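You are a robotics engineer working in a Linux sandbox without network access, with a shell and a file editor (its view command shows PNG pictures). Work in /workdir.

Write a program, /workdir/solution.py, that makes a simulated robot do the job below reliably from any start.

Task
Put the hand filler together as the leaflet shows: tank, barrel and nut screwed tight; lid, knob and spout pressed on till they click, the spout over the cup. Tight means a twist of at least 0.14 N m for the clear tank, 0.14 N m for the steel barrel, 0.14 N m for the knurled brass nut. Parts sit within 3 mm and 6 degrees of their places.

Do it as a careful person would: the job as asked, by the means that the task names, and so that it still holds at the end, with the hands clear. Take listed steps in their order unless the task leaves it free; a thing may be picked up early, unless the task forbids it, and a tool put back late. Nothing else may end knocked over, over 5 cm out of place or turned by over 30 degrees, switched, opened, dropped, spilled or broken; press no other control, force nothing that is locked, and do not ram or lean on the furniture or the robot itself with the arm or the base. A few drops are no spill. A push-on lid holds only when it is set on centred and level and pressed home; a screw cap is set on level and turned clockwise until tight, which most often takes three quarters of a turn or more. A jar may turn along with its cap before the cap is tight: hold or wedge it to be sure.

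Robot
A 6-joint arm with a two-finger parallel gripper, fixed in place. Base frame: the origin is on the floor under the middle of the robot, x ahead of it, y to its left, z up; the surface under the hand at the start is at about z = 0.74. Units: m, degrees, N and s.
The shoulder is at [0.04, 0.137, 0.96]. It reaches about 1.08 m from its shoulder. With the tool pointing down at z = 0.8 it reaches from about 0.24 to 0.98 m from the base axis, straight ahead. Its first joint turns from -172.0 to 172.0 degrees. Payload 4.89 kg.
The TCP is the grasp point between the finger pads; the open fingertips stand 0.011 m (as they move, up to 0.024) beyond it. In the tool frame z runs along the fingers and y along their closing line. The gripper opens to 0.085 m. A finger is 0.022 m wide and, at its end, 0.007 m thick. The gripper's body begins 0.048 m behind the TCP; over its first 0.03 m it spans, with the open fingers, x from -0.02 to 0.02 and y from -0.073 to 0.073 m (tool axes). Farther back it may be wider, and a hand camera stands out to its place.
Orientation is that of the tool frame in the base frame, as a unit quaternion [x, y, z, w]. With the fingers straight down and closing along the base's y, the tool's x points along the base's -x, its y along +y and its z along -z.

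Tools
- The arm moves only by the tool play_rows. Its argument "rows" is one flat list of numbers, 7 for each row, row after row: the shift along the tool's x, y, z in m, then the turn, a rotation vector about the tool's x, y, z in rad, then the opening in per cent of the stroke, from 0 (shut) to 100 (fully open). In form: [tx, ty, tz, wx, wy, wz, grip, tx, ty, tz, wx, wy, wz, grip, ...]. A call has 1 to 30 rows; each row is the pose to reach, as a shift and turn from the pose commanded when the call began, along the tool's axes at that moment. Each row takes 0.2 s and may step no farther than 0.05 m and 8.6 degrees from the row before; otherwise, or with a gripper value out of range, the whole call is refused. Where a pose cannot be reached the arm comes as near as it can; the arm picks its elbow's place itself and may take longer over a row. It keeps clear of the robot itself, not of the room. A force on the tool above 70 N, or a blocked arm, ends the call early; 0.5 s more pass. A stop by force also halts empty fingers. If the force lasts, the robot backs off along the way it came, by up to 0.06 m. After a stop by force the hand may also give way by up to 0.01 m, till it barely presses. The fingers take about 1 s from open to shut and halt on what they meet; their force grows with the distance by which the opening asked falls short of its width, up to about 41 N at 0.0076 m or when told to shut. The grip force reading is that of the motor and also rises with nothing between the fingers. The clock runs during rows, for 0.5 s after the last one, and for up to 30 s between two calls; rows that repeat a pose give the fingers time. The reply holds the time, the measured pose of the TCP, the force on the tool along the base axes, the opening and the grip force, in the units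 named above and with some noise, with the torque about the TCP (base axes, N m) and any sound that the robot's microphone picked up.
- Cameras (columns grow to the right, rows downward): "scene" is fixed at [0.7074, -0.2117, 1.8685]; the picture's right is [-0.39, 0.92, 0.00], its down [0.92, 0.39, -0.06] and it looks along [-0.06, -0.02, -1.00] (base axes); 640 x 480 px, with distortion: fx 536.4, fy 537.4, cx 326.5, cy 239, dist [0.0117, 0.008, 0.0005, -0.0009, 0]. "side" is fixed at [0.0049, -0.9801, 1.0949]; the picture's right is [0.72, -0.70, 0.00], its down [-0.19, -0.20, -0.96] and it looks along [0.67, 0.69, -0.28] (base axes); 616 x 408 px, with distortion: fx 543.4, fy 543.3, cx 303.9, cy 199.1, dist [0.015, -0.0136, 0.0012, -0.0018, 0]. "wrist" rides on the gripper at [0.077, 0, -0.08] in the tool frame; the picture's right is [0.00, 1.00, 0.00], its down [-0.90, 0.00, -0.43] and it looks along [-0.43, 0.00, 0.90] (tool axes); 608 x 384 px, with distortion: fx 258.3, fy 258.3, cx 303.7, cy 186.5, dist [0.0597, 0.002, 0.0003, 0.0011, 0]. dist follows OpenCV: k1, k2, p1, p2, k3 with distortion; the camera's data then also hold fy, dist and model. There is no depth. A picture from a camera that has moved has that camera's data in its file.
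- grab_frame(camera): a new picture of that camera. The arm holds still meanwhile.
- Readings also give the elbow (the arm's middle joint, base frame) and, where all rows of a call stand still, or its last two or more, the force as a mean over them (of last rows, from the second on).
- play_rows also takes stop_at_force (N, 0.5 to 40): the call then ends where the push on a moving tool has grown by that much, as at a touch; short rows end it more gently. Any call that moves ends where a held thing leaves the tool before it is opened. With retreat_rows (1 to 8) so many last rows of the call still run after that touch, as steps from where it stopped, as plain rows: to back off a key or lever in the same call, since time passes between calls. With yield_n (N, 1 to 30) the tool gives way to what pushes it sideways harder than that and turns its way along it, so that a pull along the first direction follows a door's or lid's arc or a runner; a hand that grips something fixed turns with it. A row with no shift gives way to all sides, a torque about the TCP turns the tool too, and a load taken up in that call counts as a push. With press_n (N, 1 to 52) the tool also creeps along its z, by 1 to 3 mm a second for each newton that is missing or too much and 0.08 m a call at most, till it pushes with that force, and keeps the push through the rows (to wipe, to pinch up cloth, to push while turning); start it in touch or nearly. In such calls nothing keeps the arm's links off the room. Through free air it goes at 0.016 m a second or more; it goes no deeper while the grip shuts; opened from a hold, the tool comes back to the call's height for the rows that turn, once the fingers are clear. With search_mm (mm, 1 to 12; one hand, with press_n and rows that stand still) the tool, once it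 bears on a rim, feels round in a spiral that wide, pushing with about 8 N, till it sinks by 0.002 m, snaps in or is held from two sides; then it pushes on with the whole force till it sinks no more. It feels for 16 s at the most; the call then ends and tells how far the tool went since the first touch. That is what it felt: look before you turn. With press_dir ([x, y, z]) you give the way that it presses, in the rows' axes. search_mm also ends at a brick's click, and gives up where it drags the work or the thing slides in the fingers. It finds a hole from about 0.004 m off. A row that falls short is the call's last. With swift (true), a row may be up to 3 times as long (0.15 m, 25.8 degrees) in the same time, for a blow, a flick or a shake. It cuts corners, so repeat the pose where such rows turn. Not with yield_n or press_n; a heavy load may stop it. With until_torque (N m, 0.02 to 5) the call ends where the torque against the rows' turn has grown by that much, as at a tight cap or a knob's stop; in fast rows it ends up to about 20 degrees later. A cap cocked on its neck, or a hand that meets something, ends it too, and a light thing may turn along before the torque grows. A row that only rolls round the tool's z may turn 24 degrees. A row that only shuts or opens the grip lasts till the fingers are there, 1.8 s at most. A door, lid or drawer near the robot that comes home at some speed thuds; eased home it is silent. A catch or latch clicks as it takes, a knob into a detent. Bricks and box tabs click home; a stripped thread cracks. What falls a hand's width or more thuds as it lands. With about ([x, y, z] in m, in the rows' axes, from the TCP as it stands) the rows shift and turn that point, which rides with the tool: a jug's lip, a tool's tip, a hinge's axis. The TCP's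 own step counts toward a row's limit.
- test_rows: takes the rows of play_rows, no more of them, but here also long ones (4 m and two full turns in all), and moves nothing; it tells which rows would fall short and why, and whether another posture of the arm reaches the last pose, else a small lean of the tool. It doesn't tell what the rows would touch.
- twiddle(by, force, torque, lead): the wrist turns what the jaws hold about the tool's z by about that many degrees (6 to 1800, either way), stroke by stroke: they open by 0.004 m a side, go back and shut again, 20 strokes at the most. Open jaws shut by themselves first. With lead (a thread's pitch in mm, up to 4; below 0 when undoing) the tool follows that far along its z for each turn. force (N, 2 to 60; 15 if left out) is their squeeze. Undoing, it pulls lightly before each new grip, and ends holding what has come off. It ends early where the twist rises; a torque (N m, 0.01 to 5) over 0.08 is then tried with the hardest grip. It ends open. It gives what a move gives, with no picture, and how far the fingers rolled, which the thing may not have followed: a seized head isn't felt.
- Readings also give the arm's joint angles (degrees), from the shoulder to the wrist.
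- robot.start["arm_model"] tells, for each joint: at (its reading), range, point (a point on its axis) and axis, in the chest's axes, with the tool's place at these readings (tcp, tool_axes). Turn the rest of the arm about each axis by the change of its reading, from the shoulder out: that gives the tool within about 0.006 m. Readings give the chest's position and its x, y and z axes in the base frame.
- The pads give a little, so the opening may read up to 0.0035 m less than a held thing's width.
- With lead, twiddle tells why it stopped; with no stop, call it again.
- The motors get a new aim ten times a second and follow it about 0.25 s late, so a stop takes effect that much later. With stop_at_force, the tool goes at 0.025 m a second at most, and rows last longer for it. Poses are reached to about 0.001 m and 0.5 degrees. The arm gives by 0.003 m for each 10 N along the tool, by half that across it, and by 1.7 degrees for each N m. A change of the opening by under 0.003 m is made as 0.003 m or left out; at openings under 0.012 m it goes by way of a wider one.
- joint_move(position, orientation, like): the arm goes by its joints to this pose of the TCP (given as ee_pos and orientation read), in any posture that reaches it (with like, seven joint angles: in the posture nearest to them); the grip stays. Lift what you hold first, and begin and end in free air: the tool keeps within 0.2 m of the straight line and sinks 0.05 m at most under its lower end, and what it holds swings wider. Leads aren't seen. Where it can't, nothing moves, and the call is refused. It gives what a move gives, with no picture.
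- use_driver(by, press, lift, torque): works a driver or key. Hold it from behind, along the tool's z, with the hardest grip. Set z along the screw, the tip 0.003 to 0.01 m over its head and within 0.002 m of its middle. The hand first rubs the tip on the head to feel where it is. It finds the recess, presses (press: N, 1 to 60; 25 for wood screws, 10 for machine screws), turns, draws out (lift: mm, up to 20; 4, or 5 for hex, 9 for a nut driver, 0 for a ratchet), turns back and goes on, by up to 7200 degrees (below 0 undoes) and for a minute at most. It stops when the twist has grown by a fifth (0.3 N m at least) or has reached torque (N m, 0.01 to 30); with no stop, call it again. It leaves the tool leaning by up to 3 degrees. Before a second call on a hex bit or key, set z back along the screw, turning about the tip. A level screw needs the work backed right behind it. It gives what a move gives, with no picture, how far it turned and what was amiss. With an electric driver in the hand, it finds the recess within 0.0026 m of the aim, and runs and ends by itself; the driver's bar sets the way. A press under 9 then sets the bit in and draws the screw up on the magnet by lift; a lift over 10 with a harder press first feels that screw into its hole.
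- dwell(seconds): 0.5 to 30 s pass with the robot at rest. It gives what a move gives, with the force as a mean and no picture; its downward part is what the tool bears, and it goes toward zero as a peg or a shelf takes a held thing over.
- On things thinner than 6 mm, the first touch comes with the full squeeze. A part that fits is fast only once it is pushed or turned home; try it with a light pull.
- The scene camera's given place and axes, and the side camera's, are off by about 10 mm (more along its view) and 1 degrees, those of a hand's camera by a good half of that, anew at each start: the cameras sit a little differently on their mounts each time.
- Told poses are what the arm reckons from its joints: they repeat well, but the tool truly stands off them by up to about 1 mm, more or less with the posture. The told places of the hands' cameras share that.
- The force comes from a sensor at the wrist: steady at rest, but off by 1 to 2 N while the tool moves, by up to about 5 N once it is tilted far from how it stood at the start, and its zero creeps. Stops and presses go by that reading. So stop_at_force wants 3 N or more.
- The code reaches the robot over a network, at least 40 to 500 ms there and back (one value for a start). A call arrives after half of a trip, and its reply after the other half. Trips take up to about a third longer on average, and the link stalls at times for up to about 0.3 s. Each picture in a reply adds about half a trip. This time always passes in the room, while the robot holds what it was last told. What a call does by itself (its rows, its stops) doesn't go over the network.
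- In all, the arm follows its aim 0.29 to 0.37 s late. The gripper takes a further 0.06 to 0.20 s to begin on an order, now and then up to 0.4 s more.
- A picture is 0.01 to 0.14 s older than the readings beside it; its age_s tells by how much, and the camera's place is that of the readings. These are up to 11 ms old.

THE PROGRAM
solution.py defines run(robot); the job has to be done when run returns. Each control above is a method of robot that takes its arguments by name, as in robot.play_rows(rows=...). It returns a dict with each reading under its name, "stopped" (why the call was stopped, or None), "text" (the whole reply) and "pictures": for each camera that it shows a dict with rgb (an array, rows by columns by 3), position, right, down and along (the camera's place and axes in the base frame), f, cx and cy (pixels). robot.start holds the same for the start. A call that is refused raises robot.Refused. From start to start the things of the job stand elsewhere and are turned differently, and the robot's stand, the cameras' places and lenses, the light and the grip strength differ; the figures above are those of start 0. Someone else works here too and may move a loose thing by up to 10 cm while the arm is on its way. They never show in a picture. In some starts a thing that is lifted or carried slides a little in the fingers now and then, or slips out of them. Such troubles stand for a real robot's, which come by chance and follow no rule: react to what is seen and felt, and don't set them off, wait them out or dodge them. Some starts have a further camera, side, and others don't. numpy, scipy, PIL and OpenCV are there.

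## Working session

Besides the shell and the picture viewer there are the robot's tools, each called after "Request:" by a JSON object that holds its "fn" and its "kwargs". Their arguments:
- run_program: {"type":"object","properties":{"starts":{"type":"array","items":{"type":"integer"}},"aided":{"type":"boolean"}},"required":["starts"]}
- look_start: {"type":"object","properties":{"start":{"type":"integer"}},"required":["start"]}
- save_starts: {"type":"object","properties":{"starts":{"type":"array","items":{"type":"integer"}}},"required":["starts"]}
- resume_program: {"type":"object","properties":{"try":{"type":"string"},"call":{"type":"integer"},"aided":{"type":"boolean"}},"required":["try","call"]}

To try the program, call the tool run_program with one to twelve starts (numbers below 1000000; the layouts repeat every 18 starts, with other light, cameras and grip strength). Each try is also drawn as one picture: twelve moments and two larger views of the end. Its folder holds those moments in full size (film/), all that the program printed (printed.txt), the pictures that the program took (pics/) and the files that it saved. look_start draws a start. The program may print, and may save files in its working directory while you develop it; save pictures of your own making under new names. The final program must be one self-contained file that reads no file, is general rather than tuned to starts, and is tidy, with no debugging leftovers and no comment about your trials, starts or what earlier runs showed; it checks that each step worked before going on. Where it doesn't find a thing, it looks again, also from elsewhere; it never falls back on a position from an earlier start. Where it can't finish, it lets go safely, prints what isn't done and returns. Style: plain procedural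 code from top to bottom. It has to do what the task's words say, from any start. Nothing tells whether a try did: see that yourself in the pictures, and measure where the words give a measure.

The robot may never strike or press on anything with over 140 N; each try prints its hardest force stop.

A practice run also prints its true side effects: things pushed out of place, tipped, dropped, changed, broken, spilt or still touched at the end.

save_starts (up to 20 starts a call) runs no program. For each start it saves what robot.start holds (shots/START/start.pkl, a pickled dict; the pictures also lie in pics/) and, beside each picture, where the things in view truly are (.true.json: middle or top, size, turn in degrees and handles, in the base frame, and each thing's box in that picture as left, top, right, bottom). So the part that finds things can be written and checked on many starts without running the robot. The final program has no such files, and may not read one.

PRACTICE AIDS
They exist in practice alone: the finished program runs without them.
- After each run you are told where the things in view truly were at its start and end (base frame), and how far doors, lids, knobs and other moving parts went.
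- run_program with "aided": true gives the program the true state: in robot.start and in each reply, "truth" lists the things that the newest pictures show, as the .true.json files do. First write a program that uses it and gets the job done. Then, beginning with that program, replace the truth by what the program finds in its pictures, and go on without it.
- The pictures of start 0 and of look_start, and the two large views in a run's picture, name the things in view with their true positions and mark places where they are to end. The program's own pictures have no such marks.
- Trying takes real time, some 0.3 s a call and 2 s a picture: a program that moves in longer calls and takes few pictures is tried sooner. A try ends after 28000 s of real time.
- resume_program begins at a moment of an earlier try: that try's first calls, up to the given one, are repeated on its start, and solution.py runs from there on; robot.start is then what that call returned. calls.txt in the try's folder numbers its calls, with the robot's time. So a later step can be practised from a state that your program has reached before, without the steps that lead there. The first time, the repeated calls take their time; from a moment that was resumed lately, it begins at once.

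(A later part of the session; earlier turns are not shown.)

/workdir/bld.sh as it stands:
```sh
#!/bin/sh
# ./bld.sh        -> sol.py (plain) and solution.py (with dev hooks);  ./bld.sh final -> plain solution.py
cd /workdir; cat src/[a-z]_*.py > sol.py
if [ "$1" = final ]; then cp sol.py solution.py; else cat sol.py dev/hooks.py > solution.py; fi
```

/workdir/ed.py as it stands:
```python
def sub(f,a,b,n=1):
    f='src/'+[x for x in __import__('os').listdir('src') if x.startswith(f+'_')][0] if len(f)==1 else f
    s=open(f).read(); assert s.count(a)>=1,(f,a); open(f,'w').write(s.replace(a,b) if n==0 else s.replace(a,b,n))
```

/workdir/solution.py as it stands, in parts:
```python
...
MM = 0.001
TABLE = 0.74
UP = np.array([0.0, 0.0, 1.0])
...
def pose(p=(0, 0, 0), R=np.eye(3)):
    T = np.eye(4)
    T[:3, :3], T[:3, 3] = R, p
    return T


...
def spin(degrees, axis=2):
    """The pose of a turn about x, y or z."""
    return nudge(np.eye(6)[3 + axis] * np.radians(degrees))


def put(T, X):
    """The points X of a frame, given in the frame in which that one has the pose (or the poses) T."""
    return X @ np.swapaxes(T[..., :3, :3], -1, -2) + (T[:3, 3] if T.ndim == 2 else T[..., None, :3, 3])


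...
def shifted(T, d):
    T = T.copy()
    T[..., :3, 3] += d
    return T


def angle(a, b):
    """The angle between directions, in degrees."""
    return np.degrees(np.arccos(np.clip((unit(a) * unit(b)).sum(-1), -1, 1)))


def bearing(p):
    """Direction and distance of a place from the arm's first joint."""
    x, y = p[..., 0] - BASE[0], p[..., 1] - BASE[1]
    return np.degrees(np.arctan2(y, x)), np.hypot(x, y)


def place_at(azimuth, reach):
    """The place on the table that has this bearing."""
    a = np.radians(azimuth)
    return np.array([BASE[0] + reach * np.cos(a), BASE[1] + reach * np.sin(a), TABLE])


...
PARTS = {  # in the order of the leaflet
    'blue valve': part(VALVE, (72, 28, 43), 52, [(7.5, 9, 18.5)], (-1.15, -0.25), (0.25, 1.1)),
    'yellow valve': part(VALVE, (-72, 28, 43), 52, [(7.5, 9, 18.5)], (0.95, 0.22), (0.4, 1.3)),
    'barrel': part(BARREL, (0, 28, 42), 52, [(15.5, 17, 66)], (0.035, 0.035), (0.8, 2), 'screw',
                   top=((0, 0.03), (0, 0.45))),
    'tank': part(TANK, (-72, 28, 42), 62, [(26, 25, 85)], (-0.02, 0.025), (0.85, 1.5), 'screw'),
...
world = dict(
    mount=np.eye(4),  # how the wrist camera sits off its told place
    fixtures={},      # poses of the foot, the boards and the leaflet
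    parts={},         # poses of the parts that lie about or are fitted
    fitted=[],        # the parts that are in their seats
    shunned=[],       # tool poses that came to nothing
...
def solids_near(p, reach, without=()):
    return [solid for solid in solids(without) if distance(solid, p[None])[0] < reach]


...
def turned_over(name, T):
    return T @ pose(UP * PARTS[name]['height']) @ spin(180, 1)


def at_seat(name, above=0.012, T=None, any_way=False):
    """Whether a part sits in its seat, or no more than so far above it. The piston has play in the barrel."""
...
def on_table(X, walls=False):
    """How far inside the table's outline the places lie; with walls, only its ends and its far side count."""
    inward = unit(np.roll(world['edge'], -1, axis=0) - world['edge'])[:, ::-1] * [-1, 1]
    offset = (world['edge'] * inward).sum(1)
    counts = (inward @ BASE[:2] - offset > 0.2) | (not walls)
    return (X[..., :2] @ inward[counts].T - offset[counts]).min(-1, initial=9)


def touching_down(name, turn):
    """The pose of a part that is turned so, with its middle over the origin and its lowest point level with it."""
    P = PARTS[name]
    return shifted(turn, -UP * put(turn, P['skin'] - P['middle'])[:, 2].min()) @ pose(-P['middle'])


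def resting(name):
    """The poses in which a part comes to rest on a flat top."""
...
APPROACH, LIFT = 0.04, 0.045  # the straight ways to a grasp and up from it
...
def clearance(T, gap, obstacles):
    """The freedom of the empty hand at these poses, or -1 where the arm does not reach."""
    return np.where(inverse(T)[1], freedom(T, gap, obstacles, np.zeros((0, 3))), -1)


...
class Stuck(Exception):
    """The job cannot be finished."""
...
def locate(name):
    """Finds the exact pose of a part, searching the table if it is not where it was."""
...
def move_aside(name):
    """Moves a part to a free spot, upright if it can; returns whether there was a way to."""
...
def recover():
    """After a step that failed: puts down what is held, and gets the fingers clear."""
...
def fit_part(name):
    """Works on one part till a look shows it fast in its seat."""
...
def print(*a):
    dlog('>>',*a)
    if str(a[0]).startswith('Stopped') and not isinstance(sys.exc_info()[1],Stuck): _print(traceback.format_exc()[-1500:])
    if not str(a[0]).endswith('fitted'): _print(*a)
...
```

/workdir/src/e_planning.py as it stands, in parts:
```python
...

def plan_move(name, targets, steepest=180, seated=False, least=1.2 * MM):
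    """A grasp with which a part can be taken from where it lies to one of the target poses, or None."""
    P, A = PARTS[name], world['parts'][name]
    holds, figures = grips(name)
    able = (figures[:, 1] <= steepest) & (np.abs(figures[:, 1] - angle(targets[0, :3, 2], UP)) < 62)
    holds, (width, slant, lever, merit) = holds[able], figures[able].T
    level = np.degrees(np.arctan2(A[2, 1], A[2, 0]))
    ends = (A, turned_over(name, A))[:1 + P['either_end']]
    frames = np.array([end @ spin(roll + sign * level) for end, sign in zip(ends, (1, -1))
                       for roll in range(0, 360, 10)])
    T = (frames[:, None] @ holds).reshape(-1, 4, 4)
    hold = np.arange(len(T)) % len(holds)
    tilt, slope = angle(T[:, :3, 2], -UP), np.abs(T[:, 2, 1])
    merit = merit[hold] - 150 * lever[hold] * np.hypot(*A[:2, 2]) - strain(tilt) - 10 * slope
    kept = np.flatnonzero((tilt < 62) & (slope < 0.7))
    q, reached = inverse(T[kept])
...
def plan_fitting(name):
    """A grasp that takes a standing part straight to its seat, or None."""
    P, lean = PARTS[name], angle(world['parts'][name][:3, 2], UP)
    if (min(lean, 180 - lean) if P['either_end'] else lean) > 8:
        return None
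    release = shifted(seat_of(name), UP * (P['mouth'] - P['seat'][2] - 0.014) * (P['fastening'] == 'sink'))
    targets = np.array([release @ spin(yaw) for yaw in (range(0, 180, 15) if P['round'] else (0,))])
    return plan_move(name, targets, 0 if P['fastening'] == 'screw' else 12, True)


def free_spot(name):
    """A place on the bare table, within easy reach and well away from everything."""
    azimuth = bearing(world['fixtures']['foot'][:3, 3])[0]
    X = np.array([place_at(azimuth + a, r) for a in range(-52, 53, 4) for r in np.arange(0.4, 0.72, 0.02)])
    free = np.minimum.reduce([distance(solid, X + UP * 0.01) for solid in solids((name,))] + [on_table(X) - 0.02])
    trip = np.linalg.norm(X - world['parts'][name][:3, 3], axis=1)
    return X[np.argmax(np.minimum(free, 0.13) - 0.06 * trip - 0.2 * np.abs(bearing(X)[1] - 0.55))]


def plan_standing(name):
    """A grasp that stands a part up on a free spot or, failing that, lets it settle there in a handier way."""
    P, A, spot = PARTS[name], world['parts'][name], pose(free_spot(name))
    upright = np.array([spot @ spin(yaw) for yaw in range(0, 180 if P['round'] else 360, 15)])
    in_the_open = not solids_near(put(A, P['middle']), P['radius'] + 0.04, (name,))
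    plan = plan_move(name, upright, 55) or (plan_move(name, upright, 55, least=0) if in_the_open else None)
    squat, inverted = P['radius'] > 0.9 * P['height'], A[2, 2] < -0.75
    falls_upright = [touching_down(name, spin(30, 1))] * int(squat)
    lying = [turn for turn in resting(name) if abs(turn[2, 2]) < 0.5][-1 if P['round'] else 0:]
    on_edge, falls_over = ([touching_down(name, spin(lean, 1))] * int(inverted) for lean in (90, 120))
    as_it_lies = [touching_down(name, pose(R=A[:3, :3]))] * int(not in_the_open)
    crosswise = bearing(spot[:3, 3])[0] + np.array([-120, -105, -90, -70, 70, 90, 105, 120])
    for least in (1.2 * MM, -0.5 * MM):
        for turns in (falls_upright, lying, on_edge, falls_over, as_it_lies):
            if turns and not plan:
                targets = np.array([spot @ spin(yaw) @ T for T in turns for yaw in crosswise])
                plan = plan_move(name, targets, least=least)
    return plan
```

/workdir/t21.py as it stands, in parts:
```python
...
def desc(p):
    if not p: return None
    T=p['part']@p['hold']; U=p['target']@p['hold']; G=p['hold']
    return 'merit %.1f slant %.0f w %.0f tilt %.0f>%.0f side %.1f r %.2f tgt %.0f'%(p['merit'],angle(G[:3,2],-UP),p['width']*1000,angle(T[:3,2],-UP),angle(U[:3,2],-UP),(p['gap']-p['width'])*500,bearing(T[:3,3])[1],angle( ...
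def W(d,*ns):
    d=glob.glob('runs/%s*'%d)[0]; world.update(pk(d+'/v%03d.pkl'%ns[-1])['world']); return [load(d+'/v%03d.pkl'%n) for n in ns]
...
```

View /workdir/runs/038_start43/film.png

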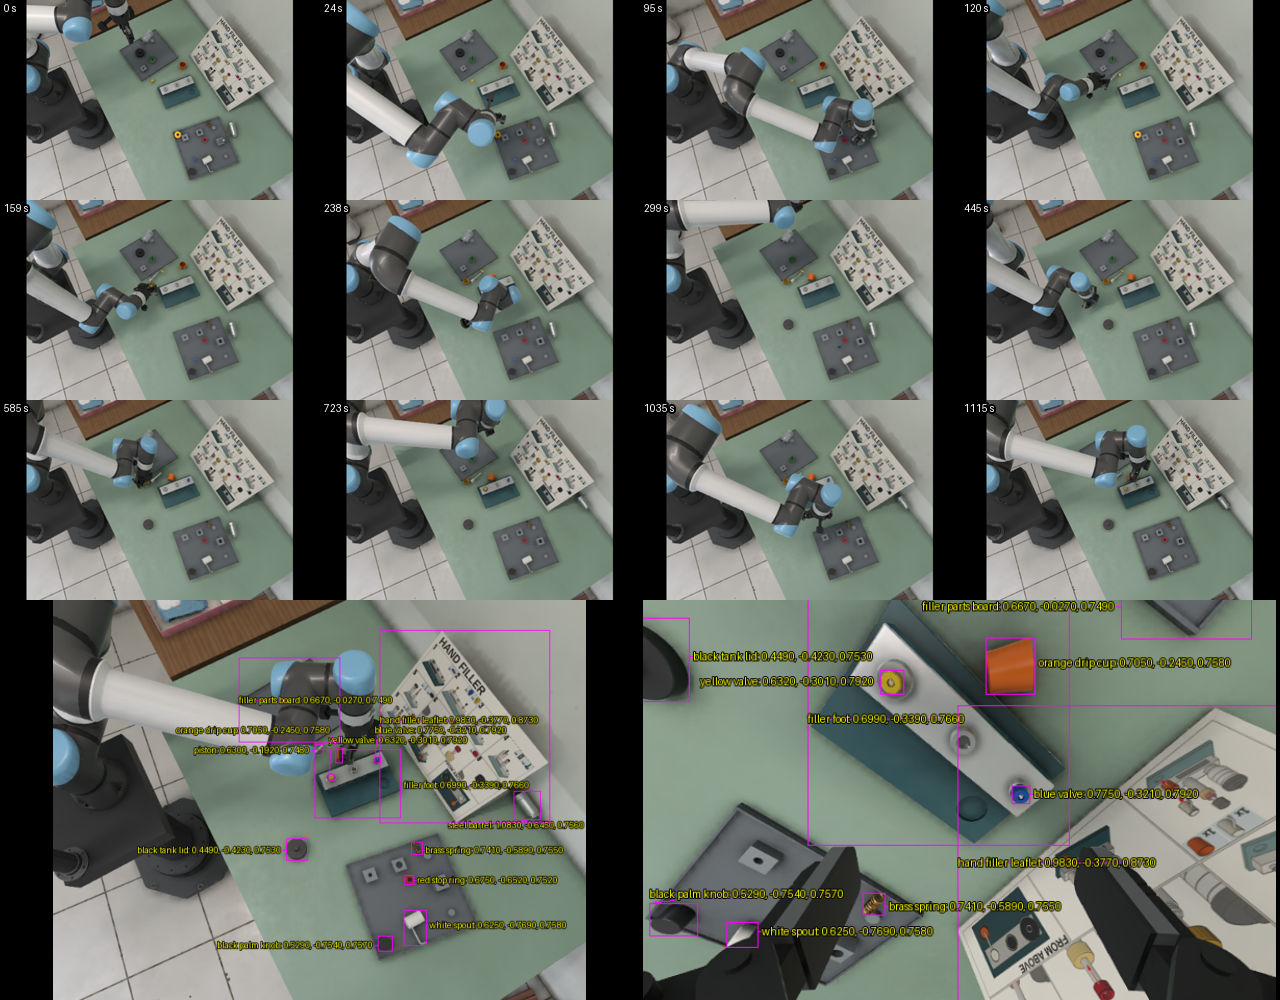

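```bash
cd /workdir && python - <<'E'
from ed import sub
sub('e','''def plan_move(name, targets, steepest=180, seated=False, least=1.2 * MM):
    """A grasp with which a part can be taken from where it lies to one of the target poses, or None."""
    P, A = PARTS[name], world['parts'][name]
''','''def plan_move(name, A, targets, steepest=180, seated=False, least=1.2 * MM):
    """A grasp with which a part can be taken from the pose A to one of the target poses, or None."""
    P = PARTS[name]
''')
sub('e',"return plan_move(name, targets, 0 if","return plan_move(name, world['parts'][name], targets, 0 if")
s=open('src/e_planning.py').read()
a=s.index('def plan_standing(')
s=s[:a]+'''def plan_standing(name):
    """A grasp that stands a part up on a free spot or, failing that, lets it settle there in a handier way."""
    P, A, spot = PARTS[name], world['parts'][name], pose(free_spot(name))
    upright = np.array([spot @ spin(yaw) for yaw in range(0, 180 if P['round'] else 360, 15)])
    in_the_open = not solids_near(put(A, P['middle']), P['radius'] + 0.04, (name,))
    plan = plan_move(name, A, upright, 55) or (plan_move(name, A, upright, 55, least=0) if in_the_open else None)
    if plan:
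        return plan
    squat, inverted = P['radius'] > 0.9 * P['height'], A[2, 2] < -0.75
    crosswise = [spot @ spin(bearing(spot[:3, 3])[0] + yaw) for yaw in (-120, -105, -90, -70, 70, 90, 105, 120)]
    falls_upright, on_edge, falls_over, as_it_lies = (
        [T @ touching_down(name, turn) for T in crosswise if fits]
        for turn, fits in ((spin(30, 1), squat), (spin(90, 1), inverted), (spin(120, 1), inverted),
                           (pose(R=A[:3, :3]), not in_the_open)))
    sides = [turn for turn in resting(name) if abs(turn[2, 2]) < 0.5][-1 if P['round'] else 0:]
    lying = [T @ side for side in sides for T in crosswise]
    ready_to_stand = [T for T in lying if plan_move(name, T, upright, 55)]
    for least in (1.2 * MM, -0.5 * MM):
        for targets in (falls_upright, ready_to_stand, lying, on_edge, falls_over, as_it_lies):
            if targets and not plan:
                plan = plan_move(name, A, np.array(targets), least=least)
    return plan
'''
open('src/e_planning.py','w').write(s)
E
./bld.sh final; cp dev/final_v1.py solution.py
cat > t32.py <<'E'
from t21 import *
import time
def settle(n,T):
    P=PARTS[n]; lean=angle(T[:3,2],UP)
    if not P['round']: return T
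    if P['either_end'] and lean>90: T=turned_over(n,T); lean=180-lean
    h=lambda l:-put(spin(l,1),P['skin']-P['middle'])[:,2].min()
    l=int(round(lean))
    while True:
        c=[k for k in range(l-4,l+5) if 0<=k<=180]; b=min(c,key=h)
        if h(b)>=h(l)-1e-9: break
        l=b
    m=put(T,P['middle']); return pose([m[0],m[1],TABLE])@spin(np.degrees(np.arctan2(T[1,2],T[0,2])))@touching_down(n,spin(l,1))
run_,k=sys.argv[1],int(sys.argv[2])
W(run_,k); az=bearing(world['fixtures']['foot'][:3,3])[0]
for n in list(PARTS)[1:]:
    t0=time.time(); out=[]
    for turn in resting(n):
      L=angle(turn[:3,2],UP)
      if L<1 and PARTS[n]['round']: continue
      for da,r in ((8,0.45),(-42,0.93)):
        for rel in ((0,) if L>179 and PARTS[n]['round'] else (10,100,190,280)):
            world['parts']={n:pose(place_at(az+da,r))@spin(az+da+rel)@turn}; msg=''; ok=False
            for k in range(6):
                if plan_fitting(n): ok=True; break
                p=plan_standing(n)
                if not p: msg+=' NONE'; break
                world['parts'][n]=settle(n,p['target']); msg+=' >%.0f'%angle(world['parts'][n][:3,2],UP)
            out.append(k if ok else 'FAIL(%.0f r%.2f rel%d%s)'%(L,r,rel,msg))
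    print(n,*out,'%.0fs'%(time.time()-t0),flush=True)
E
(OMP_NUM_THREADS=1 timeout 560 python t32.py 038_start37 92 > o37.txt 2>&1 & OMP_NUM_THREADS=1 timeout 560 python t32.py 038_start41 30 > o41.txt 2>&1; wait); cat o37.txt o41.txt
```

```text
yellow valve 1 1 1 1 2 1 1 2 2 1 2 2 2 1 1 2 2 2 74s
barrel 1 1 2 1 2 1 1 2 2 2 17s
tank 1 1 1 1 2 1 1 2 2 2 15s
spring 2 1 2 1 1 1 1 1 17s
strainer 1 1 2 1 2 1 1 2 2 2 17s
piston 1 1 2 1 2 1 1 2 2 2 27s
lid FAIL(180 r0.45 rel0 >180 >180 >180 >180 >180 >180) FAIL(180 r0.93 rel0 >180 >180 >180 >180 >180 >180) 2s
nut 1 1 1 1 2 1 1 1 2 2 87s
ring 1 1 1 1 1 1 1 1 52s
knob 1 1 2 1 2 1 1 2 2 2 58s
cup 1 1 2 1 2 1 1 2 2 2 14s
spout 0 0 0 0 0 0 0 0 2 2 2 2 2 2 2 2 1 1 2 1 2 1 1 2 1 1 2 1 2 1 1 2 120s
yellow valve 1 1 1 1 2 1 1 2 1 1 2 1 2 1 1 2 2 2 60s
barrel 1 1 2 1 2 1 1 2 2 2 19s
tank 1 1 1 1 2 1 1 2 2 2 15s
spring 1 1 1 1 1 1 1 1 6s
strainer 1 1 2 1 2 1 1 2 2 2 16s
piston 1 1 2 1 2 1 1 2 2 2 28s
lid FAIL(180 r0.45 rel0 >180 >180 >180 >180 >180 >180) FAIL(180 r0.93 rel0 >180 >180 >180 >180 >180 >180) 2s
nut 1 1 1 1 2 1 1 1 2 2 78s
ring 1 1 1 1 1 1 1 1 58s
knob 1 1 2 1 2 1 1 2 2 2 57s
cup 1 1 2 1 2 1 1 2 2 2 12s
spout 0 0 0 0 0 0 0 0 2 2 2 2 2 2 2 2 1 1 2 1 2 1 1 2 1 1 2 1 2 1 1 2 118s
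```

```bash
cd /workdir && awk '/fit_part lid/{p=1} /fit_part nut/{p=0} p' runs/038_start50/log.txt | grep -E "study -> lid|plan_|>>" | cut -c1-130; cat > t33.py <<'E'
from t21 import *
W('038_start41',30); az=bearing(world['fixtures']['foot'][:3,3])[0]
n='lid'; print([round(angle(t[:3,2],UP)) for t in resting(n)])
for L in (180,148,90):
  for rel in (10,100,190,280)[:1 if L==180 else 4]:
    world['parts']={n:pose(place_at(az+8,0.5))@spin(az+8+rel)@touching_down(n,spin(L,1))}
    print(L,rel,desc(plan_standing(n)))
E
OMP_NUM_THREADS=1 python t33.py; grep -h "study -> lid" runs/0[23]*/log.txt | awk '{print $(NF-1)}' | sed 's/.*\///' | sort -n | uniq -c | tr '\n' ' '
```

```text
 435  1267   study -> lid 0.32 err [-0.4 -1.4 -0.4] lean 147/148 v130 
 435  1267   plan_fitting -> None 
 435  1267   plan_standing -> merit -2.9 slant 125 tilt 22>35 side 7.5 tipz 9.1 r 0.66 tgt lean 90 
 451  1304   study -> lid 0.31 err [-0.8 -0.3  0.7] lean 89/90 v133 
 451  1304   plan_fitting -> None 
 451  1304   plan_standing -> merit -13.1 slant 45 tilt 44>45 side 7.5 tipz 21.3 r 0.45 tgt lean 0 
 467  1343   study -> lid 0.49 err [-0.2 -0.3 -0.2] lean 0/0 v136 
 467  1343   plan_fitting -> merit 7.2 slant 0 tilt 0>0 side 7.5 tipz 15.0 r 0.46 tgt lean 0 
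 492  1390   study -> lid 0.48 err [0.1 0.1 0.5] lean 0/0 v140 
 492  1390  >> lid: fitted
[0, 180]
180 10 merit -8.4 slant 145 w 58 tilt 35>55 side 7.5 r 0.49 tgt 90
148 10 merit -3.6 slant 125 w 58 tilt 23>35 side 7.5 r 0.50 tgt 90
148 100 merit -3.1 slant 125 w 58 tilt 23>35 side 7.5 r 0.50 tgt 90
148 190 merit -2.9 slant 125 w 58 tilt 23>35 side 7.5 r 0.50 tgt 90
148 280 merit -3.8 slant 125 w 58 tilt 23>35 side 7.5 r 0.50 tgt 90
90 10 merit -12.2 slant 45 w 16 tilt 45>45 side 7.5 r 0.53 tgt 0
90 100 merit -13.7 slant 45 w 16 tilt 45>45 side 7.5 r 0.50 tgt 0
90 190 merit -20.6 slant 55 w 16 tilt 45>55 side 7.5 r 0.48 tgt 0
90 280 merit -12.9 slant 35 w 16 tilt 55>35 side 7.5 r 0.51 tgt 0
    144 0       1 7       3 19      11 26       2 90       4 148       4 149       2 155 
```

```bash
cd /workdir && ./bld.sh; cat dev/scatter.py >> solution.py
```

```text
(no output)
```

Request:
{"fn": "run_program", "kwargs": {"starts": [37,38,40,42,45,49], "aided": true}}

```text
start 37: the program ran to its end; ended at 1752 s after 627 calls; force stops 0; side effects: none; picture: runs/039_start37/film.png
truly, at the start (base frame, m): filler foot middle [0.305, 0.541, 0.766], turned 73.0 degrees; yellow valve middle [0.073, 0.425, 0.749], turned 112.0 degrees; blue valve middle [0.579, 0.424, 0.749], turned 87.0 degrees; green strainer middle [0.073, 0.684, 0.776], turned -42.0 degrees; brass spring middle [0.632, 0.577, 0.761], turned -126.0 degrees; piston middle [0.625, 0.668, 0.789], turned 0.0 degrees; red stop ring middle [0.512, 0.536, 0.752], turned 88.0 degrees; orange drip cup middle [0.104, 0.582, 0.764], turned -122.0 degrees; clear tank middle [-0.011, 0.768, 0.766], turned -92.0 degrees; black tank lid middle [0.015, 0.555, 0.759], turned 74.0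 degrees; steel barrel middle [0.691, 0.696, 0.762], turned 169.0 degrees; knurled brass nut middle [0.648, 0.499, 0.754], turned 135.0 degrees; black palm knob middle [0.681, 0.371, 0.751], turned -110.0 degrees; white spout middle [0.748, 0.795, 0.75], turned 54.0 degrees; filler parts board middle [0.015, 0.583, 0.749], turned 0.0 degrees
truly, at the end (base frame, m): filler foot middle [0.305, 0.54, 0.766], turned 73.0 degrees; yellow valve middle [0.258, 0.48, 0.792], turned 164.0 degrees; blue valve middle [0.3, 0.618, 0.792], turned -174.0 degrees; green strainer middle [0.258, 0.479, 0.836], turned 51.0 degrees; brass spring middle [0.278, 0.547, 0.811], turned -120.0 degrees; piston middle [0.279, 0.548, 0.867], turned -180.0 degrees; red stop ring middle [0.279, 0.549, 0.871], turned 144.0 degrees; orange drip cup middle [0.359, 0.6, 0.765], turned -124.0 degrees; clear tank middle [0.258, 0.48, 0.825], turned -115.0 degrees; black tank lid middle [0.258, 0.48, 0.873], turned -133.0 degrees; steel barrel middle [0.278, 0.548, 0.821], turned -122.0 degrees; knurled brass nut middle [0.278, 0.548, 0.857], turned -165.0 degrees; black palm knob middle [0.279, 0.548, 0.907], turned -16.0 degrees; white spout middle [0.324, 0.609, 0.805], turned 72.0 degrees; hand filler leaflet middle [0.266, 0.856, 0.873], turned -1.0 degrees; filler fittings board middle [0.625, 0.583, 0.755], turned 0.0 degrees
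scattered piston [0.6 0.4 0.7]
scattered lid [0.6 0.4 0.7]
scattered knob [0.3 0.4 0.7]
scattered yellow valve [0.5 0.3 0.7]
scattered strainer [-0.   0.6  0.7]
after scatter [('piston', 84), (np.str_('lid'), 0), (np.str_('knob'), 90), (np.str_('yellow valve'), 180), (np.str_('strainer'), 107)]
The hand filler is together.
END calls 627 clock 1752.0 cpu 274 fitted 13

start 38: the program ran to its end; ended at 1716 s after 568 calls; force stops 0; side effects: none; picture: runs/039_start38/film.png
truly, at the start (base frame, m): filler foot middle [0.633, 0.504, 0.766], turned 88.0 degrees; yellow valve middle [0.385, 0.594, 0.755], turned 83.0 degrees; blue valve middle [0.684, 0.25, 0.755], turned -10.0 degrees; green strainer middle [0.532, 0.727, 0.776], turned 121.0 degrees; brass spring middle [0.968, 0.159, 0.755], turned 19.0 degrees; piston middle [0.887, 0.328, 0.789], turned -54.0 degrees; red stop ring middle [0.797, 0.247, 0.752], turned 4.0 degrees; orange drip cup middle [0.399, 0.872, 0.758], turned 135.0 degrees; clear tank middle [0.46, 0.809, 0.772], turned 33.0 degrees; black tank lid middle [0.423, 0.638, 0.759], turned 139.0 degrees; steel barrel middle [0.733, 0.335, 0.763], turned -156.0 degrees; knurled brass nut middle [0.722, 0.213, 0.754], turned -156.0 degrees; black palm knob middle [0.852, 0.044, 0.751], turned 21.0 degrees; white spout middle [0.903, 0.262, 0.756], turned 65.0 degrees
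truly, at the end (base frame, m): filler foot middle [0.633, 0.503, 0.766], turned 88.0 degrees; yellow valve middle [0.601, 0.433, 0.792], turned -23.0 degrees; blue valve middle [0.607, 0.576, 0.792], turned 68.0 degrees; green strainer middle [0.601, 0.432, 0.836], turned 147.0 degrees; brass spring middle [0.603, 0.505, 0.811], turned 51.0 degrees; piston middle [0.604, 0.505, 0.867], turned -26.0 degrees; red stop ring middle [0.605, 0.505, 0.871], turned -98.0 degrees; orange drip cup middle [0.669, 0.575, 0.765], turned 8.0 degrees; clear tank middle [0.602, 0.433, 0.825], turned 37.0 degrees; black tank lid middle [0.602, 0.433, 0.873], turned 120.0 degrees; steel barrel middle [0.605, 0.505, 0.821], turned -27.0 degrees; knurled brass nut middle [0.605, 0.505, 0.857], turned 37.0 degrees; black palm knob middle [0.604, 0.505, 0.907], turned 55.0 degrees; white spout middle [0.633, 0.576, 0.805], turned 88.0 degrees; hand filler leaflet middle [0.77, 0.74, 0.873], turned -46.0 degrees; filler parts board middle [0.423, 0.684, 0.749], turned -45.0 degrees
scattered piston [0.4 0.7 0.7]
scattered strainer [0.3 0.7 0.7]
scattered ring [0.5 0.3 0.7]
scattered blue valve [0.3 0.5 0.7]
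scattered cup [0.5 0.1 0.7]
after scatter [('piston', 93), (np.str_('strainer'), 0), (np.str_('ring'), 90), (np.str_('blue valve'), 90), (np.str_('cup'), 85)]
The hand filler is together.
END calls 568 clock 1716.2 cpu 259 fitted 13

start 40: the program ran to its end; ended at 1600 s after 541 calls; force stops 0; side effects: none; picture: runs/039_start40/film.png
truly, at the start (base frame, m): filler foot middle [0.642, -0.316, 0.766], turned 175.0 degrees; yellow valve middle [0.513, 0.159, 0.755], turned 27.0 degrees; blue valve middle [0.406, -0.559, 0.749], turned -69.0 degrees; green strainer middle [0.741, 0.045, 0.776], turned -49.0 degrees; brass spring middle [0.699, -0.673, 0.761], turned -122.0 degrees; piston middle [0.724, -0.57, 0.789], turned -91.0 degrees; red stop ring middle [0.683, -0.623, 0.752], turned -108.0 degrees; orange drip cup middle [0.594, -0.114, 0.758], turned 173.0 degrees; clear tank middle [0.705, 0.131, 0.772], turned -133.0 degrees; black tank lid middle [0.572, 0.127, 0.759], turned -78.0 degrees; steel barrel middle [0.68, -0.462, 0.762], turned 160.0 degrees; knurled brass nut middle [0.345, -0.542, 0.748], turned 140.0 degrees; black palm knob middle [0.474, -0.714, 0.751], turned 42.0 degrees; white spout middle [0.572, -0.572, 0.756], turned 137.0 degrees; filler parts board middle [0.623, 0.076, 0.749], turned -78.0 degrees; hand filler leaflet middle [0.92, -0.214, 0.873], turned -94.0 degrees
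truly, at the end (base frame, m): filler foot middle [0.642, -0.316, 0.766], turned 176.0 degrees; yellow valve middle [0.712, -0.349, 0.792], turned -8.0 degrees; blue valve middle [0.568, -0.339, 0.792], turned -44.0 degrees; green strainer middle [0.712, -0.35, 0.836], turned 53.0 degrees; brass spring middle [0.639, -0.344, 0.811], turned -119.0 degrees; piston middle [0.639, -0.344, 0.867], turned 80.0 degrees; red stop ring middle [0.537, -0.086, 0.751], turned -27.0 degrees; orange drip cup middle [0.594, -0.114, 0.758], turned 173.0 degrees; clear tank middle [0.712, -0.35, 0.825], turned -51.0 degrees; black tank lid middle [0.712, -0.35, 0.873], turned -117.0 degrees; steel barrel middle [0.64, -0.344, 0.821], turned 131.0 degrees; knurled brass nut middle [0.214, 0.176, 0.758], turned -74.0 degrees; black palm knob middle [0.895, 0.053, 0.751], turned 39.0 degrees; white spout middle [0.572, -0.572, 0.756], turned 137.0 degrees; filler fittings board middle [0.639, -0.568, 0.755], turned -91.0 degrees; hand filler leaflet middle [0.92, -0.214, 0.873], turned -94.0 degrees
scattered piston [ 0.5 -0.6  0.7]
scattered nut [ 0.5 -0.5  0.7]
scattered strainer [ 0.4 -0.3  0.7]
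scattered knob [0.9 0.1 0.7]
scattered ring [ 0.6 -0.1  0.7]
after scatter [('piston', 93), (np.str_('nut'), 90), (np.str_('strainer'), 107), (np.str_('knob'), 0), (np.str_('ring'), 28)]
Stopped: the nut was not found. Not done: nut, ring, knob, cup, spout
END calls 541 clock 1600.0 cpu 402 fitted 8

start 42: the program ran to its end; ended at 2157 s after 851 calls; force stops 0; side effects: none; picture: runs/039_start42/film.png
truly, at the start (base frame, m): filler foot middle [0.346, 0.666, 0.766], turned 88.0 degrees; yellow valve middle [0.145, 0.476, 0.749], turned 75.0 degrees; blue valve middle [0.627, 0.507, 0.755], turned 104.0 degrees; green strainer middle [0.159, 0.713, 0.776], turned -154.0 degrees; brass spring middle [0.77, 0.573, 0.754], turned 91.0 degrees; piston middle [0.675, 0.718, 0.789], turned 0.0 degrees; red stop ring middle [0.627, 0.59, 0.752], turned -42.0 degrees; orange drip cup middle [0.213, 0.636, 0.758], turned -67.0 degrees; clear tank middle [0.044, 0.709, 0.772], turned -92.0 degrees; black tank lid middle [0.034, 0.596, 0.759], turned -23.0 degrees; steel barrel middle [0.673, 0.641, 0.762], turned -27.0 degrees; knurled brass nut middle [0.7, 0.45, 0.748], turned 24.0 degrees; black palm knob middle [0.538, 0.45, 0.751], turned 94.0 degrees; white spout middle [0.731, 0.616, 0.756], turned -84.0 degrees
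truly, at the end (base frame, m): filler foot middle [0.346, 0.666, 0.766], turned 87.0 degrees; yellow valve middle [0.315, 0.596, 0.792], turned 13.0 degrees; blue valve middle [0.322, 0.741, 0.798], turned 144.0 degrees; green strainer middle [0.314, 0.595, 0.836], turned -173.0 degrees; brass spring middle [0.317, 0.667, 0.811], turned -172.0 degrees; piston middle [0.318, 0.667, 0.867], turned -149.0 degrees; red stop ring middle [0.318, 0.668, 0.871], turned -23.0 degrees; orange drip cup middle [0.401, 0.417, 0.758], turned -49.0 degrees; clear tank middle [0.315, 0.596, 0.825], turned 23.0 degrees; black tank lid middle [0.315, 0.596, 0.873], turned -22.0 degrees; steel barrel middle [0.318, 0.667, 0.821], turned 44.0 degrees; knurled brass nut middle [0.318, 0.667, 0.857], turned -113.0 degrees; black palm knob middle [0.318, 0.667, 0.907], turned 119.0 degrees; white spout middle [0.413, 0.624, 0.757], turned 11.0 degrees; filler fittings board middle [0.675, 0.633, 0.755], turned 0.0 degrees; filler parts board middle [0.065, 0.633, 0.749], turned 0.0 degrees
scattered piston [0.1 0.8 0.7]
scattered spring [0.4 0.5 0.7]
scattered blue valve [0.1 0.6 0.7]
scattered yellow valve [0.4 0.4 0.7]
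scattered lid [0.5 0.7 0.7]
after scatter [('piston', 93), (np.str_('spring'), 90), (np.str_('blue valve'), 90), (np.str_('yellow valve'), 0), (np.str_('lid'), 0)]
cup: no free path
cup: no free path
cup: no free path
cup: no free path
cup: no free path
cup: no free path
cup: no free path
cup: no free path
cup: no free path
cup: no free path
cup: no free path
cup: no free path
cup: no free path
cup: no free path
cup: no free path
cup: no free path
cup: no free path
cup: no free path
Stopped: the cup could not be fitted. Not done: cup
END calls 851 clock 2156.9 cpu 326 fitted 12

start 45: the program ran to its end; ended at 2125 s after 781 calls; force stops 0; side effects: none; picture: runs/039_start45/film.png
truly, at the start (base frame, m): filler foot middle [0.632, -0.306, 0.766], turned 19.0 degrees; yellow valve middle [0.51, -0.158, 0.749], turned 93.0 degrees; blue valve middle [0.479, -0.746, 0.749], turned 137.0 degrees; green strainer middle [0.692, -0.04, 0.776], turned 60.0 degrees; brass spring middle [0.711, -0.465, 0.748], turned -3.0 degrees; piston middle [0.718, -0.625, 0.789], turned -90.0 degrees; red stop ring middle [0.656, -0.708, 0.752], turned 128.0 degrees; orange drip cup middle [0.618, -0.091, 0.764], turned 25.0 degrees; clear tank middle [0.72, 0.097, 0.772], turned -56.0 degrees; black tank lid middle [0.6, 0.021, 0.759], turned -5.0 degrees; steel barrel middle [0.739, -0.558, 0.762], turned -123.0 degrees; knurled brass nut middle [0.553, -0.598, 0.754], turned -63.0 degrees; black palm knob middle [0.415, -0.63, 0.751], turned -146.0 degrees; white spout middle [0.768, -0.73, 0.755], turned -21.0 degrees
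truly, at the end (base frame, m): filler foot middle [0.632, -0.306, 0.766], turned 19.0 degrees; yellow valve middle [0.555, -0.303, 0.792], turned -103.0 degrees; blue valve middle [0.692, -0.257, 0.792], turned -140.0 degrees; green strainer middle [0.554, -0.302, 0.836], turned 34.0 degrees; brass spring middle [0.623, -0.28, 0.811], turned -171.0 degrees; piston middle [0.623, -0.28, 0.867], turned -140.0 degrees; red stop ring middle [0.623, -0.28, 0.871], turned 66.0 degrees; orange drip cup middle [0.711, -0.315, 0.765], turned -39.0 degrees; clear tank middle [0.555, -0.303, 0.825], turned 148.0 degrees; black tank lid middle [0.555, -0.303, 0.873], turned 49.0 degrees; steel barrel middle [0.623, -0.28, 0.821], turned 156.0 degrees; knurled brass nut middle [0.623, -0.28, 0.857], turned 151.0 degrees; black palm knob middle [0.623, -0.28, 0.907], turned 119.0 degrees; white spout middle [0.699, -0.281, 0.805], turned 17.0 degrees; hand filler leaflet middle [0.914, -0.337, 0.873], turned -93.0 degrees; filler fittings board middle [0.633, -0.625, 0.755], turned -90.0 degrees
scattered piston [ 0.8 -0.   0.7]
scattered knob [ 0.6 -0.1  0.7]
scattered nut [ 0.5 -0.2  0.7]
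scatter yellow valve the yellow valve left the fingers
scattered lid [ 0.8 -0.2  0.7]
after scatter [('piston', 93), (np.str_('knob'), 90), (np.str_('nut'), 0), (np.str_('yellow valve'), 90), (np.str_('lid'), 0)]
blue valve: the blue valve left the fingers
barrel: the barrel left the fingers
piston: the piston left the fingers
cup: the cup left the fingers
cup: the cup left the fingers
spout: the spout left the fingers
The hand filler is together.
END calls 781 clock 2124.5 cpu 334 fitted 13

start 49: the program ran to its end; ended at 1867 s after 598 calls; force stops 0; side effects: none; picture: runs/039_start49/film.png
truly, at the start (base frame, m): filler foot middle [0.697, 0.271, 0.766], turned -58.0 degrees; yellow valve middle [0.349, 0.47, 0.755], turned -43.0 degrees; blue valve middle [0.957, -0.094, 0.755], turned -132.0 degrees; green strainer middle [0.633, 0.477, 0.776], turned -21.0 degrees; brass spring middle [0.969, 0.054, 0.761], turned 18.0 degrees; piston middle [0.985, 0.101, 0.789], turned -45.0 degrees; red stop ring middle [0.846, 0.065, 0.752], turned 109.0 degrees; orange drip cup middle [0.529, 0.479, 0.764], turned 108.0 degrees; clear tank middle [0.6, 0.592, 0.766], turned 39.0 degrees; black tank lid middle [0.435, 0.465, 0.759], turned 140.0 degrees; steel barrel middle [0.976, -0.028, 0.762], turned 125.0 degrees; knurled brass nut middle [0.781, -0.181, 0.748], turned 21.0 degrees; black palm knob middle [0.907, -0.054, 0.757], turned -101.0 degrees; white spout middle [1.058, 0.004, 0.756], turned -42.0 degrees
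truly, at the end (base frame, m): filler foot middle [0.697, 0.271, 0.766], turned -57.0 degrees; yellow valve middle [0.682, 0.347, 0.792], turned -153.0 degrees; blue valve middle [0.759, 0.225, 0.792], turned -164.0 degrees; green strainer middle [0.681, 0.347, 0.836], turned -34.0 degrees; brass spring middle [0.721, 0.286, 0.811], turned 105.0 degrees; piston middle [0.721, 0.285, 0.867], turned -86.0 degrees; red stop ring middle [0.72, 0.286, 0.871], turned 98.0 degrees; orange drip cup middle [0.708, 0.192, 0.765], turned 90.0 degrees; clear tank middle [0.682, 0.347, 0.825], turned -149.0 degrees; black tank lid middle [0.682, 0.347, 0.873], turned 91.0 degrees; steel barrel middle [0.721, 0.286, 0.821], turned -149.0 degrees; knurled brass nut middle [0.721, 0.286, 0.857], turned -114.0 degrees; black palm knob middle [0.721, 0.285, 0.907], turned -73.0 degrees; white spout middle [0.738, 0.212, 0.805], turned -59.0 degrees; filler fittings board middle [0.925, 0.041, 0.755], turned -45.0 degrees; hand filler leaflet middle [0.95, 0.409, 0.873], turned -44.0 degrees
scattered piston [0.4 0.3 0.7]
scatter yellow valve the yellow valve is not where it was
scattered blue valve [0.6 0.1 0.7]
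scattered spring [ 0.7 -0.1  0.7]
scattered lid [0.5 0.1 0.7]
after scatter [('piston', 78), (np.str_('yellow valve'), 90), (np.str_('blue valve'), 180), (np.str_('spring'), 90), (np.str_('lid'), 0)]
blue valve: the blue valve left the fingers
The hand filler is together.
END calls 598 clock 1866.3 cpu 302 fitted 13
```

```bash
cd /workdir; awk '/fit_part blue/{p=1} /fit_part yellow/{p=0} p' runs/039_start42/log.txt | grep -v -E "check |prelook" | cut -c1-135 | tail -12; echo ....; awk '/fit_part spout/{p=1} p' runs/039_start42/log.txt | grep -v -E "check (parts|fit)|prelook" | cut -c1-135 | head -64
```

```text
 131   345   pick -> gap 15.0 F [-0.8  0.4 -1.3] 
 135   357   ~ play_rows stopped in row 7: touch  F [0.6 0.4 1.8] gap 15.0   
 135   357   lower -> left 6.5 F [0.6 0.4 1.8] 
 142   372   study -> blue valve 0.30 err [ 0.2  0.2 -0.4] lean 1/0 v42 
 142   372   plan_fitting -> merit 3.3 slant 0 tilt 1>0 side 7.5 tipz 11.7 r 0.44 tgt lean 0 
 148   384   pick -> gap 15.0 F [ 0.3  0.4 -0.6] 
 151   391   aim_at_seat -> hold err [-0.1  1.2 -0.5] lean 0/2 v44 
 152   393   ~ play_rows stopped in row 9: touch  F [0.4 0.  0.2] gap 15.0   
 152   393   lower -> left 2.6 F [0.4 0.  0.2] 
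 158   403   study -> blue valve 0.35 err [0.3 0.4 0.1] lean 1/0 v46 
 158   403   locate -> off seat [-0.4 -0.1 -0.6] 
 158   403  >> blue valve: fitted
....
 493  1380  fit_part spout
 497  1391   study -> spout 0.38 err [ 0.6 -0.4  1.5] lean 91/90 v128 
 497  1391   plan_fitting -> None 
 497  1391   plan_standing -> merit -6.6 slant 55 tilt 36>55 side 7.5 tipz 14.3 r 0.92 tgt lean 0 
 503  1405   pick -> gap 29.6 F [-0.8 -0.3 -1.3] 
 507  1417   ~ play_rows stopped in row 7: touch  F [0.3 0.8 2.3] gap 29.6   
 507  1417   lower -> left 5.2 F [0.3 0.8 2.3] 
 514  1434   study -> spout 0.38 err [ 0.5 -0.5  0.8] lean 0/0 v131 
 514  1434   plan_fitting -> merit 11.2 slant 0 tilt 0>0 side 7.5 tipz 18.2 r 0.56 tgt lean 0 
 520  1446   pick -> gap 29.6 F [-0.1  0.1 -0.4] 
 523  1454   check foot 0.50 shift [-0.8  0.4 -0.1] err [-0.2  0.4  0.3]
 524  1456   aim_at_seat -> hold err [0.  0.6 0.7] lean 0/0 v133 
 525  1459   ~ play_rows stopped in row 14: touch  F [0.2 0.5 1.1] gap 29.6   
 525  1459   lower -> left 4.7 F [0.2 0.5 1.1] 
 533  1469   ~ play_rows  ['heard: snap'] F [-0.8 -1.1 15.8] gap 29.6   
 535  1472   press_home -> True F [-0.7 -1.7  8.7] 
 543  1486   check foot 0.50 shift [ 0.2  0.4 -0.2] err [-0.   0.8  0.1]
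 543  1486   study -> spout 0.24 err [-0.3  0.5  0.1] lean 0/0 v135 
 543  1486   locate -> off seat [-0.9 -0.   0.6] 
 543  1486  >> spout: fitted
 543  1486  fit_part cup
 548  1501   check foot 0.45 shift [-0.4 -0.4 -1.3] err [-0.4  0.4 -1.2]
 548  1501   study -> cup 0.61 err [-0.1 -0.1  1.2] lean 0/0 v137 
 548  1501   locate -> off seat [-0.9 -1.2  2.5] 
 548  1501   plan_fitting -> merit 5.9 slant 0 tilt 0>0 side 7.5 tipz 28.5 r 0.80 tgt lean 0 
 554  1516   ~ play_rows  ['heard: pop'] F [-0.3  0.4 -0.5] gap 40.1   
 554  1516   pick -> gap 40.1 F [-0.3  0.4 -0.5] 
 556  1517   check foot 0.51 shift [1.4 0.3 0.6] err [ 1.   0.7 -0.6]
 557  1519   aim_at_seat -> hold err [-1.3 -0.9  2. ] lean 0/3 v139 
 558  1520   ~ play_rows stopped in row 3: touch  F [-0.4  0.7  0.9] gap 40.1   
 558  1520   lower -> left 10.0 F [-0.4  0.7  0.9] 
 559  1522   ~ play_rows   F [-0.4  0.4  3. ] gap 40.1   z 804.4
 560  1540   ~ play_rows   F [0.8 0.4 8.5] gap 39.4  [-0.0083, -0.0014, -0.0053] z 799.3
 568  1556   check foot 0.42 shift [-0.6 -0.5  0.7] err [0.4 0.2 0. ]
 568  1556   study -> cup 0.54 err [-0.4 -0.1  1.3] lean 14/13 v141 
 568  1556   locate -> off seat [ 1.3 -4.5  4.8] 
 568  1556   plan_fitting -> None 
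 568  1556   plan_standing -> merit 4.5 slant 12 tilt 2>12 side 7.5 tipz 28.6 r 0.80 tgt lean 0 
 575  1575   pick -> gap 40.1 F [ 0.1  0.  -0.2] 
 578  1584   ~ play_rows stopped in row 5: touch  F [0.2 0.6 0.6] gap 40.1   
 578  1584   lower -> left 8.8 F [0.2 0.6 0.6] 
 584  1595   study -> cup 0.54 err [0.2 0.5 0.9] lean 0/0 v144 
 584  1595   plan_fitting -> merit 6.5 slant 0 tilt 0>0 side 7.5 tipz 28.5 r 0.54 tgt lean 0 
 590  1607   pick -> gap 39.1 F [ 0.   0.8 -0.4] 
 590  1607   >> cup: no free path
 593  1612   ~ play_rows stopped in row 6: touch  F [-0.2  0.3  0.8] gap 38.8   
 593  1612   lower -> left 6.3 F [-0.2  0.3  0.8] 
 599  1622   study -> cup 0.54 err [-0.4 -0.2  1.1] lean 1/0 v147 
 599  1622   plan_fitting -> merit 5.8 slant 0 tilt 1>0 side 7.5 tipz 28.5 r 0.54 tgt lean 0 
 605  1637   pick -> gap 39.4 F [-0.3  0.5 -0.3] 
 605  1637   >> cup: no free path
 608  1642   ~ play_rows stopped in row 7: touch  F [-0.2  0.4  0.9] gap 39.4   
 608  1642   lower -> left 6.3 F [-0.2  0.4  0.9] 
 614  1652   study -> cup 0.56 err [0.2 0.1 1.1] lean 0/0 v150 
 614  1652   plan_fitting -> merit 5.3 slant 0 tilt 0>0 side 7.5 tipz 28.5 r 0.54 tgt lean 0 
 620  1666   pick -> gap 39.4 F [-0.2  0.2 -0.5] 
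 620  1666   >> cup: no free path
 623  1671   ~ play_rows stopped in row 6: touch  F [0.2 1.  0.7] gap 39.4   
 623  1671   lower -> left 6.8 F [0.2 1.  0.7] 
 629  1682   study -> cup 0.54 err [0.2 0.4 1.2] lean 0/0 v153 
 629  1682   plan_fitting -> merit 4.7 slant 0 tilt 0>0 side 7.5 tipz 28.5 r 0.54 tgt lean 0 
 635  1696   pick -> gap 39.4 F [-0.2  0.6 -0.6] 
 635  1696   >> cup: no free path
 638  1701   ~ play_rows stopped in row 6: touch  F [0.  0.3 0.3] gap 39.4   
```

```bash
cd /workdir && python - <<'E'
from ed import sub
sub('e','''                shut = clearance(T[some], w, others)
''','''                shut = np.min([clearance(shifted(T[some], UP * up), w, others) for up in (0, 0.02, LIFT)], axis=0)
''')
sub('g','''def clear_hand():''','''def check_cup():
    """A last look at the one part that stands loose. If it has to be set right, the spout comes off meanwhile."""
    for _ in range(3):
        world['fitted'].remove('cup')
        try:
            recover()
            for _ in range(2):
                locate('cup')
                if at_seat('cup', 0.0035):
                    world['fitted'].append('cup')
                    return
            world['fitted'].remove('spout')
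            move_aside('spout')
        except Trouble as trouble:
            print(f'cup: {trouble}')
        fit_part('cup')
        fit_part('spout')
    raise Stuck('the cup does not stay in its place')


def clear_hand():''')
E
cat > t34.py <<'E'
from t21 import *
W('039_start40',60)
print(world['edge'].round(2).tolist(), bearing(world['fixtures']['foot'][:3,3]))
for p in ([0.214,0.176],[0.3,0.1],[0.33,-0.1]):
  print(p,bearing(np.array(p)),on_table(np.array(p)))
  world['edge'],e=None,world['edge']
  for y in (0,90):
    world['parts']['nut']=pose([*p,TABLE])@spin(y)@touching_down('nut',spin(90,1)); print(desc(plan_standing('nut')))
  world['edge']=e
E
./bld.sh final; cp dev/final_v1.py solution.py; OMP_NUM_THREADS=1 python t34.py
```

```text
[[1.0399999618530273, 0.33000001311302185], [1.0099999904632568, 0.36000001430511475], [0.8299999833106995, 0.36000001430511475], [0.7300000190734863, 0.3400000035762787], [0.6200000047683716, 0.33000001311302185], [0.5299999713897705, 0.3199999928474426], [0.46000000834465027, 0.3100000023841858], [0.38999998569488525, 0.30000001192092896], [0.33000001311302185, 0.2800000011920929], [0.3100000023841858, 0.25999999046325684], [0.2199999988079071, -0.23999999463558197], [0.20999999344348907, -0.5099999904632568], [0.20999999344348907, -0.8799999952316284], [0.2199999988079071, -0.8899999856948853], [0.23000000417232513, -0.8999999761581421], [0.6899999976158142, -0.8999999761581421], [0.75, -0.8600000143051147], [0.8600000143051147, -0.7599999904632568], [0.8899999856948853, -0.7200000286102295], [1.0299999713897705, -0.5400000214576721], [1.0399999618530273, 0.05999999865889549]] (np.float64(-28.53616417531953), np.float64(0.6622461993626864))
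[0.214, 0.176] (np.float64(48.81407483429036), np.float64(0.23386320788016227)) -0.07706042438302974Traceback (most recent call last):
  File "/workdir/t34.py", line 8, in <module>
    world['parts']['nut']=pose([*p,TABLE])@spin(y)@touching_down('nut',spin(90,1)); print(desc(plan_standing('nut')))
                                                                                               ~~~~~~~~~~~~~^^^^^^^
  File "/workdir/sol.py", line 1117, in plan_standing
    P, A, spot = PARTS[name], world['parts'][name], pose(free_spot(name))
                                                         ~~~~~~~~~^^^^^^
  File "/workdir/sol.py", line 1110, in free_spot
    free = np.minimum.reduce([distance(solid, X + UP * 0.01) for solid in solids((name,))] + [on_table(X) - 0.02])
                                                                                              ~~~~~~~~^^^
  File "/workdir/sol.py", line 697, in on_table
    inward = unit(np.roll(world['edge'], -1, axis=0) - world['edge'])[:, ::-1] * [-1, 1]
                  ~~~~~~~^^^^^^^^^^^^^^^^^^^^^^^^^^^
    axis = normalize_axis_tuple(axis, a.ndim, allow_duplicate=True)
    axis = tuple(normalize_axis_index(ax, ndim, argname) for ax in axis)
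    axis = tuple(normalize_axis_index(ax, ndim, argname) for ax in axis)
                 ~~~~~~~~~~~~~~~~~~~~^^^^^^^^^^^^^^^^^^^
numpy.exceptions.AxisError: axis 0 is out of bounds for array of dimension 0
```

```bash
cd /workdir && sed -i "s/world\['edge'\],e=None,world\['edge'\]/e=world['edge']; world['edge']=cv2.convexHull(np.vstack([e,[[0.2,0.36]]]).astype(np.float32))[:,0]/" t34.py && OMP_NUM_THREADS=1 python t34.py | tail -9
```

```text
[0.214, 0.176] (np.float64(48.81407483429036), np.float64(0.23386320788016227)) -0.07706042438302974
merit -12.4 slant 35 w 38 tilt 55>35 side 7.5 r 0.25 tgt 0
merit -7.5 slant 70 w 38 tilt 28>40 side 5.0 r 0.24 tgt 30
[0.3, 0.1] (np.float64(22.61986494804043), np.float64(0.26)) 0.020263777320041865
merit -12.4 slant 35 w 38 tilt 55>35 side 7.5 r 0.28 tgt 0
merit -12.2 slant 55 w 38 tilt 35>55 side 7.5 r 0.27 tgt 0
[0.33, -0.1] (np.float64(-20.32313682966294), np.float64(0.2879236009777594)) 0.08273539478029274
merit -12.6 slant 35 w 38 tilt 55>35 side 7.5 r 0.31 tgt 0
merit -6.8 slant 70 w 38 tilt 28>40 side 5.0 r 0.29 tgt 30
```

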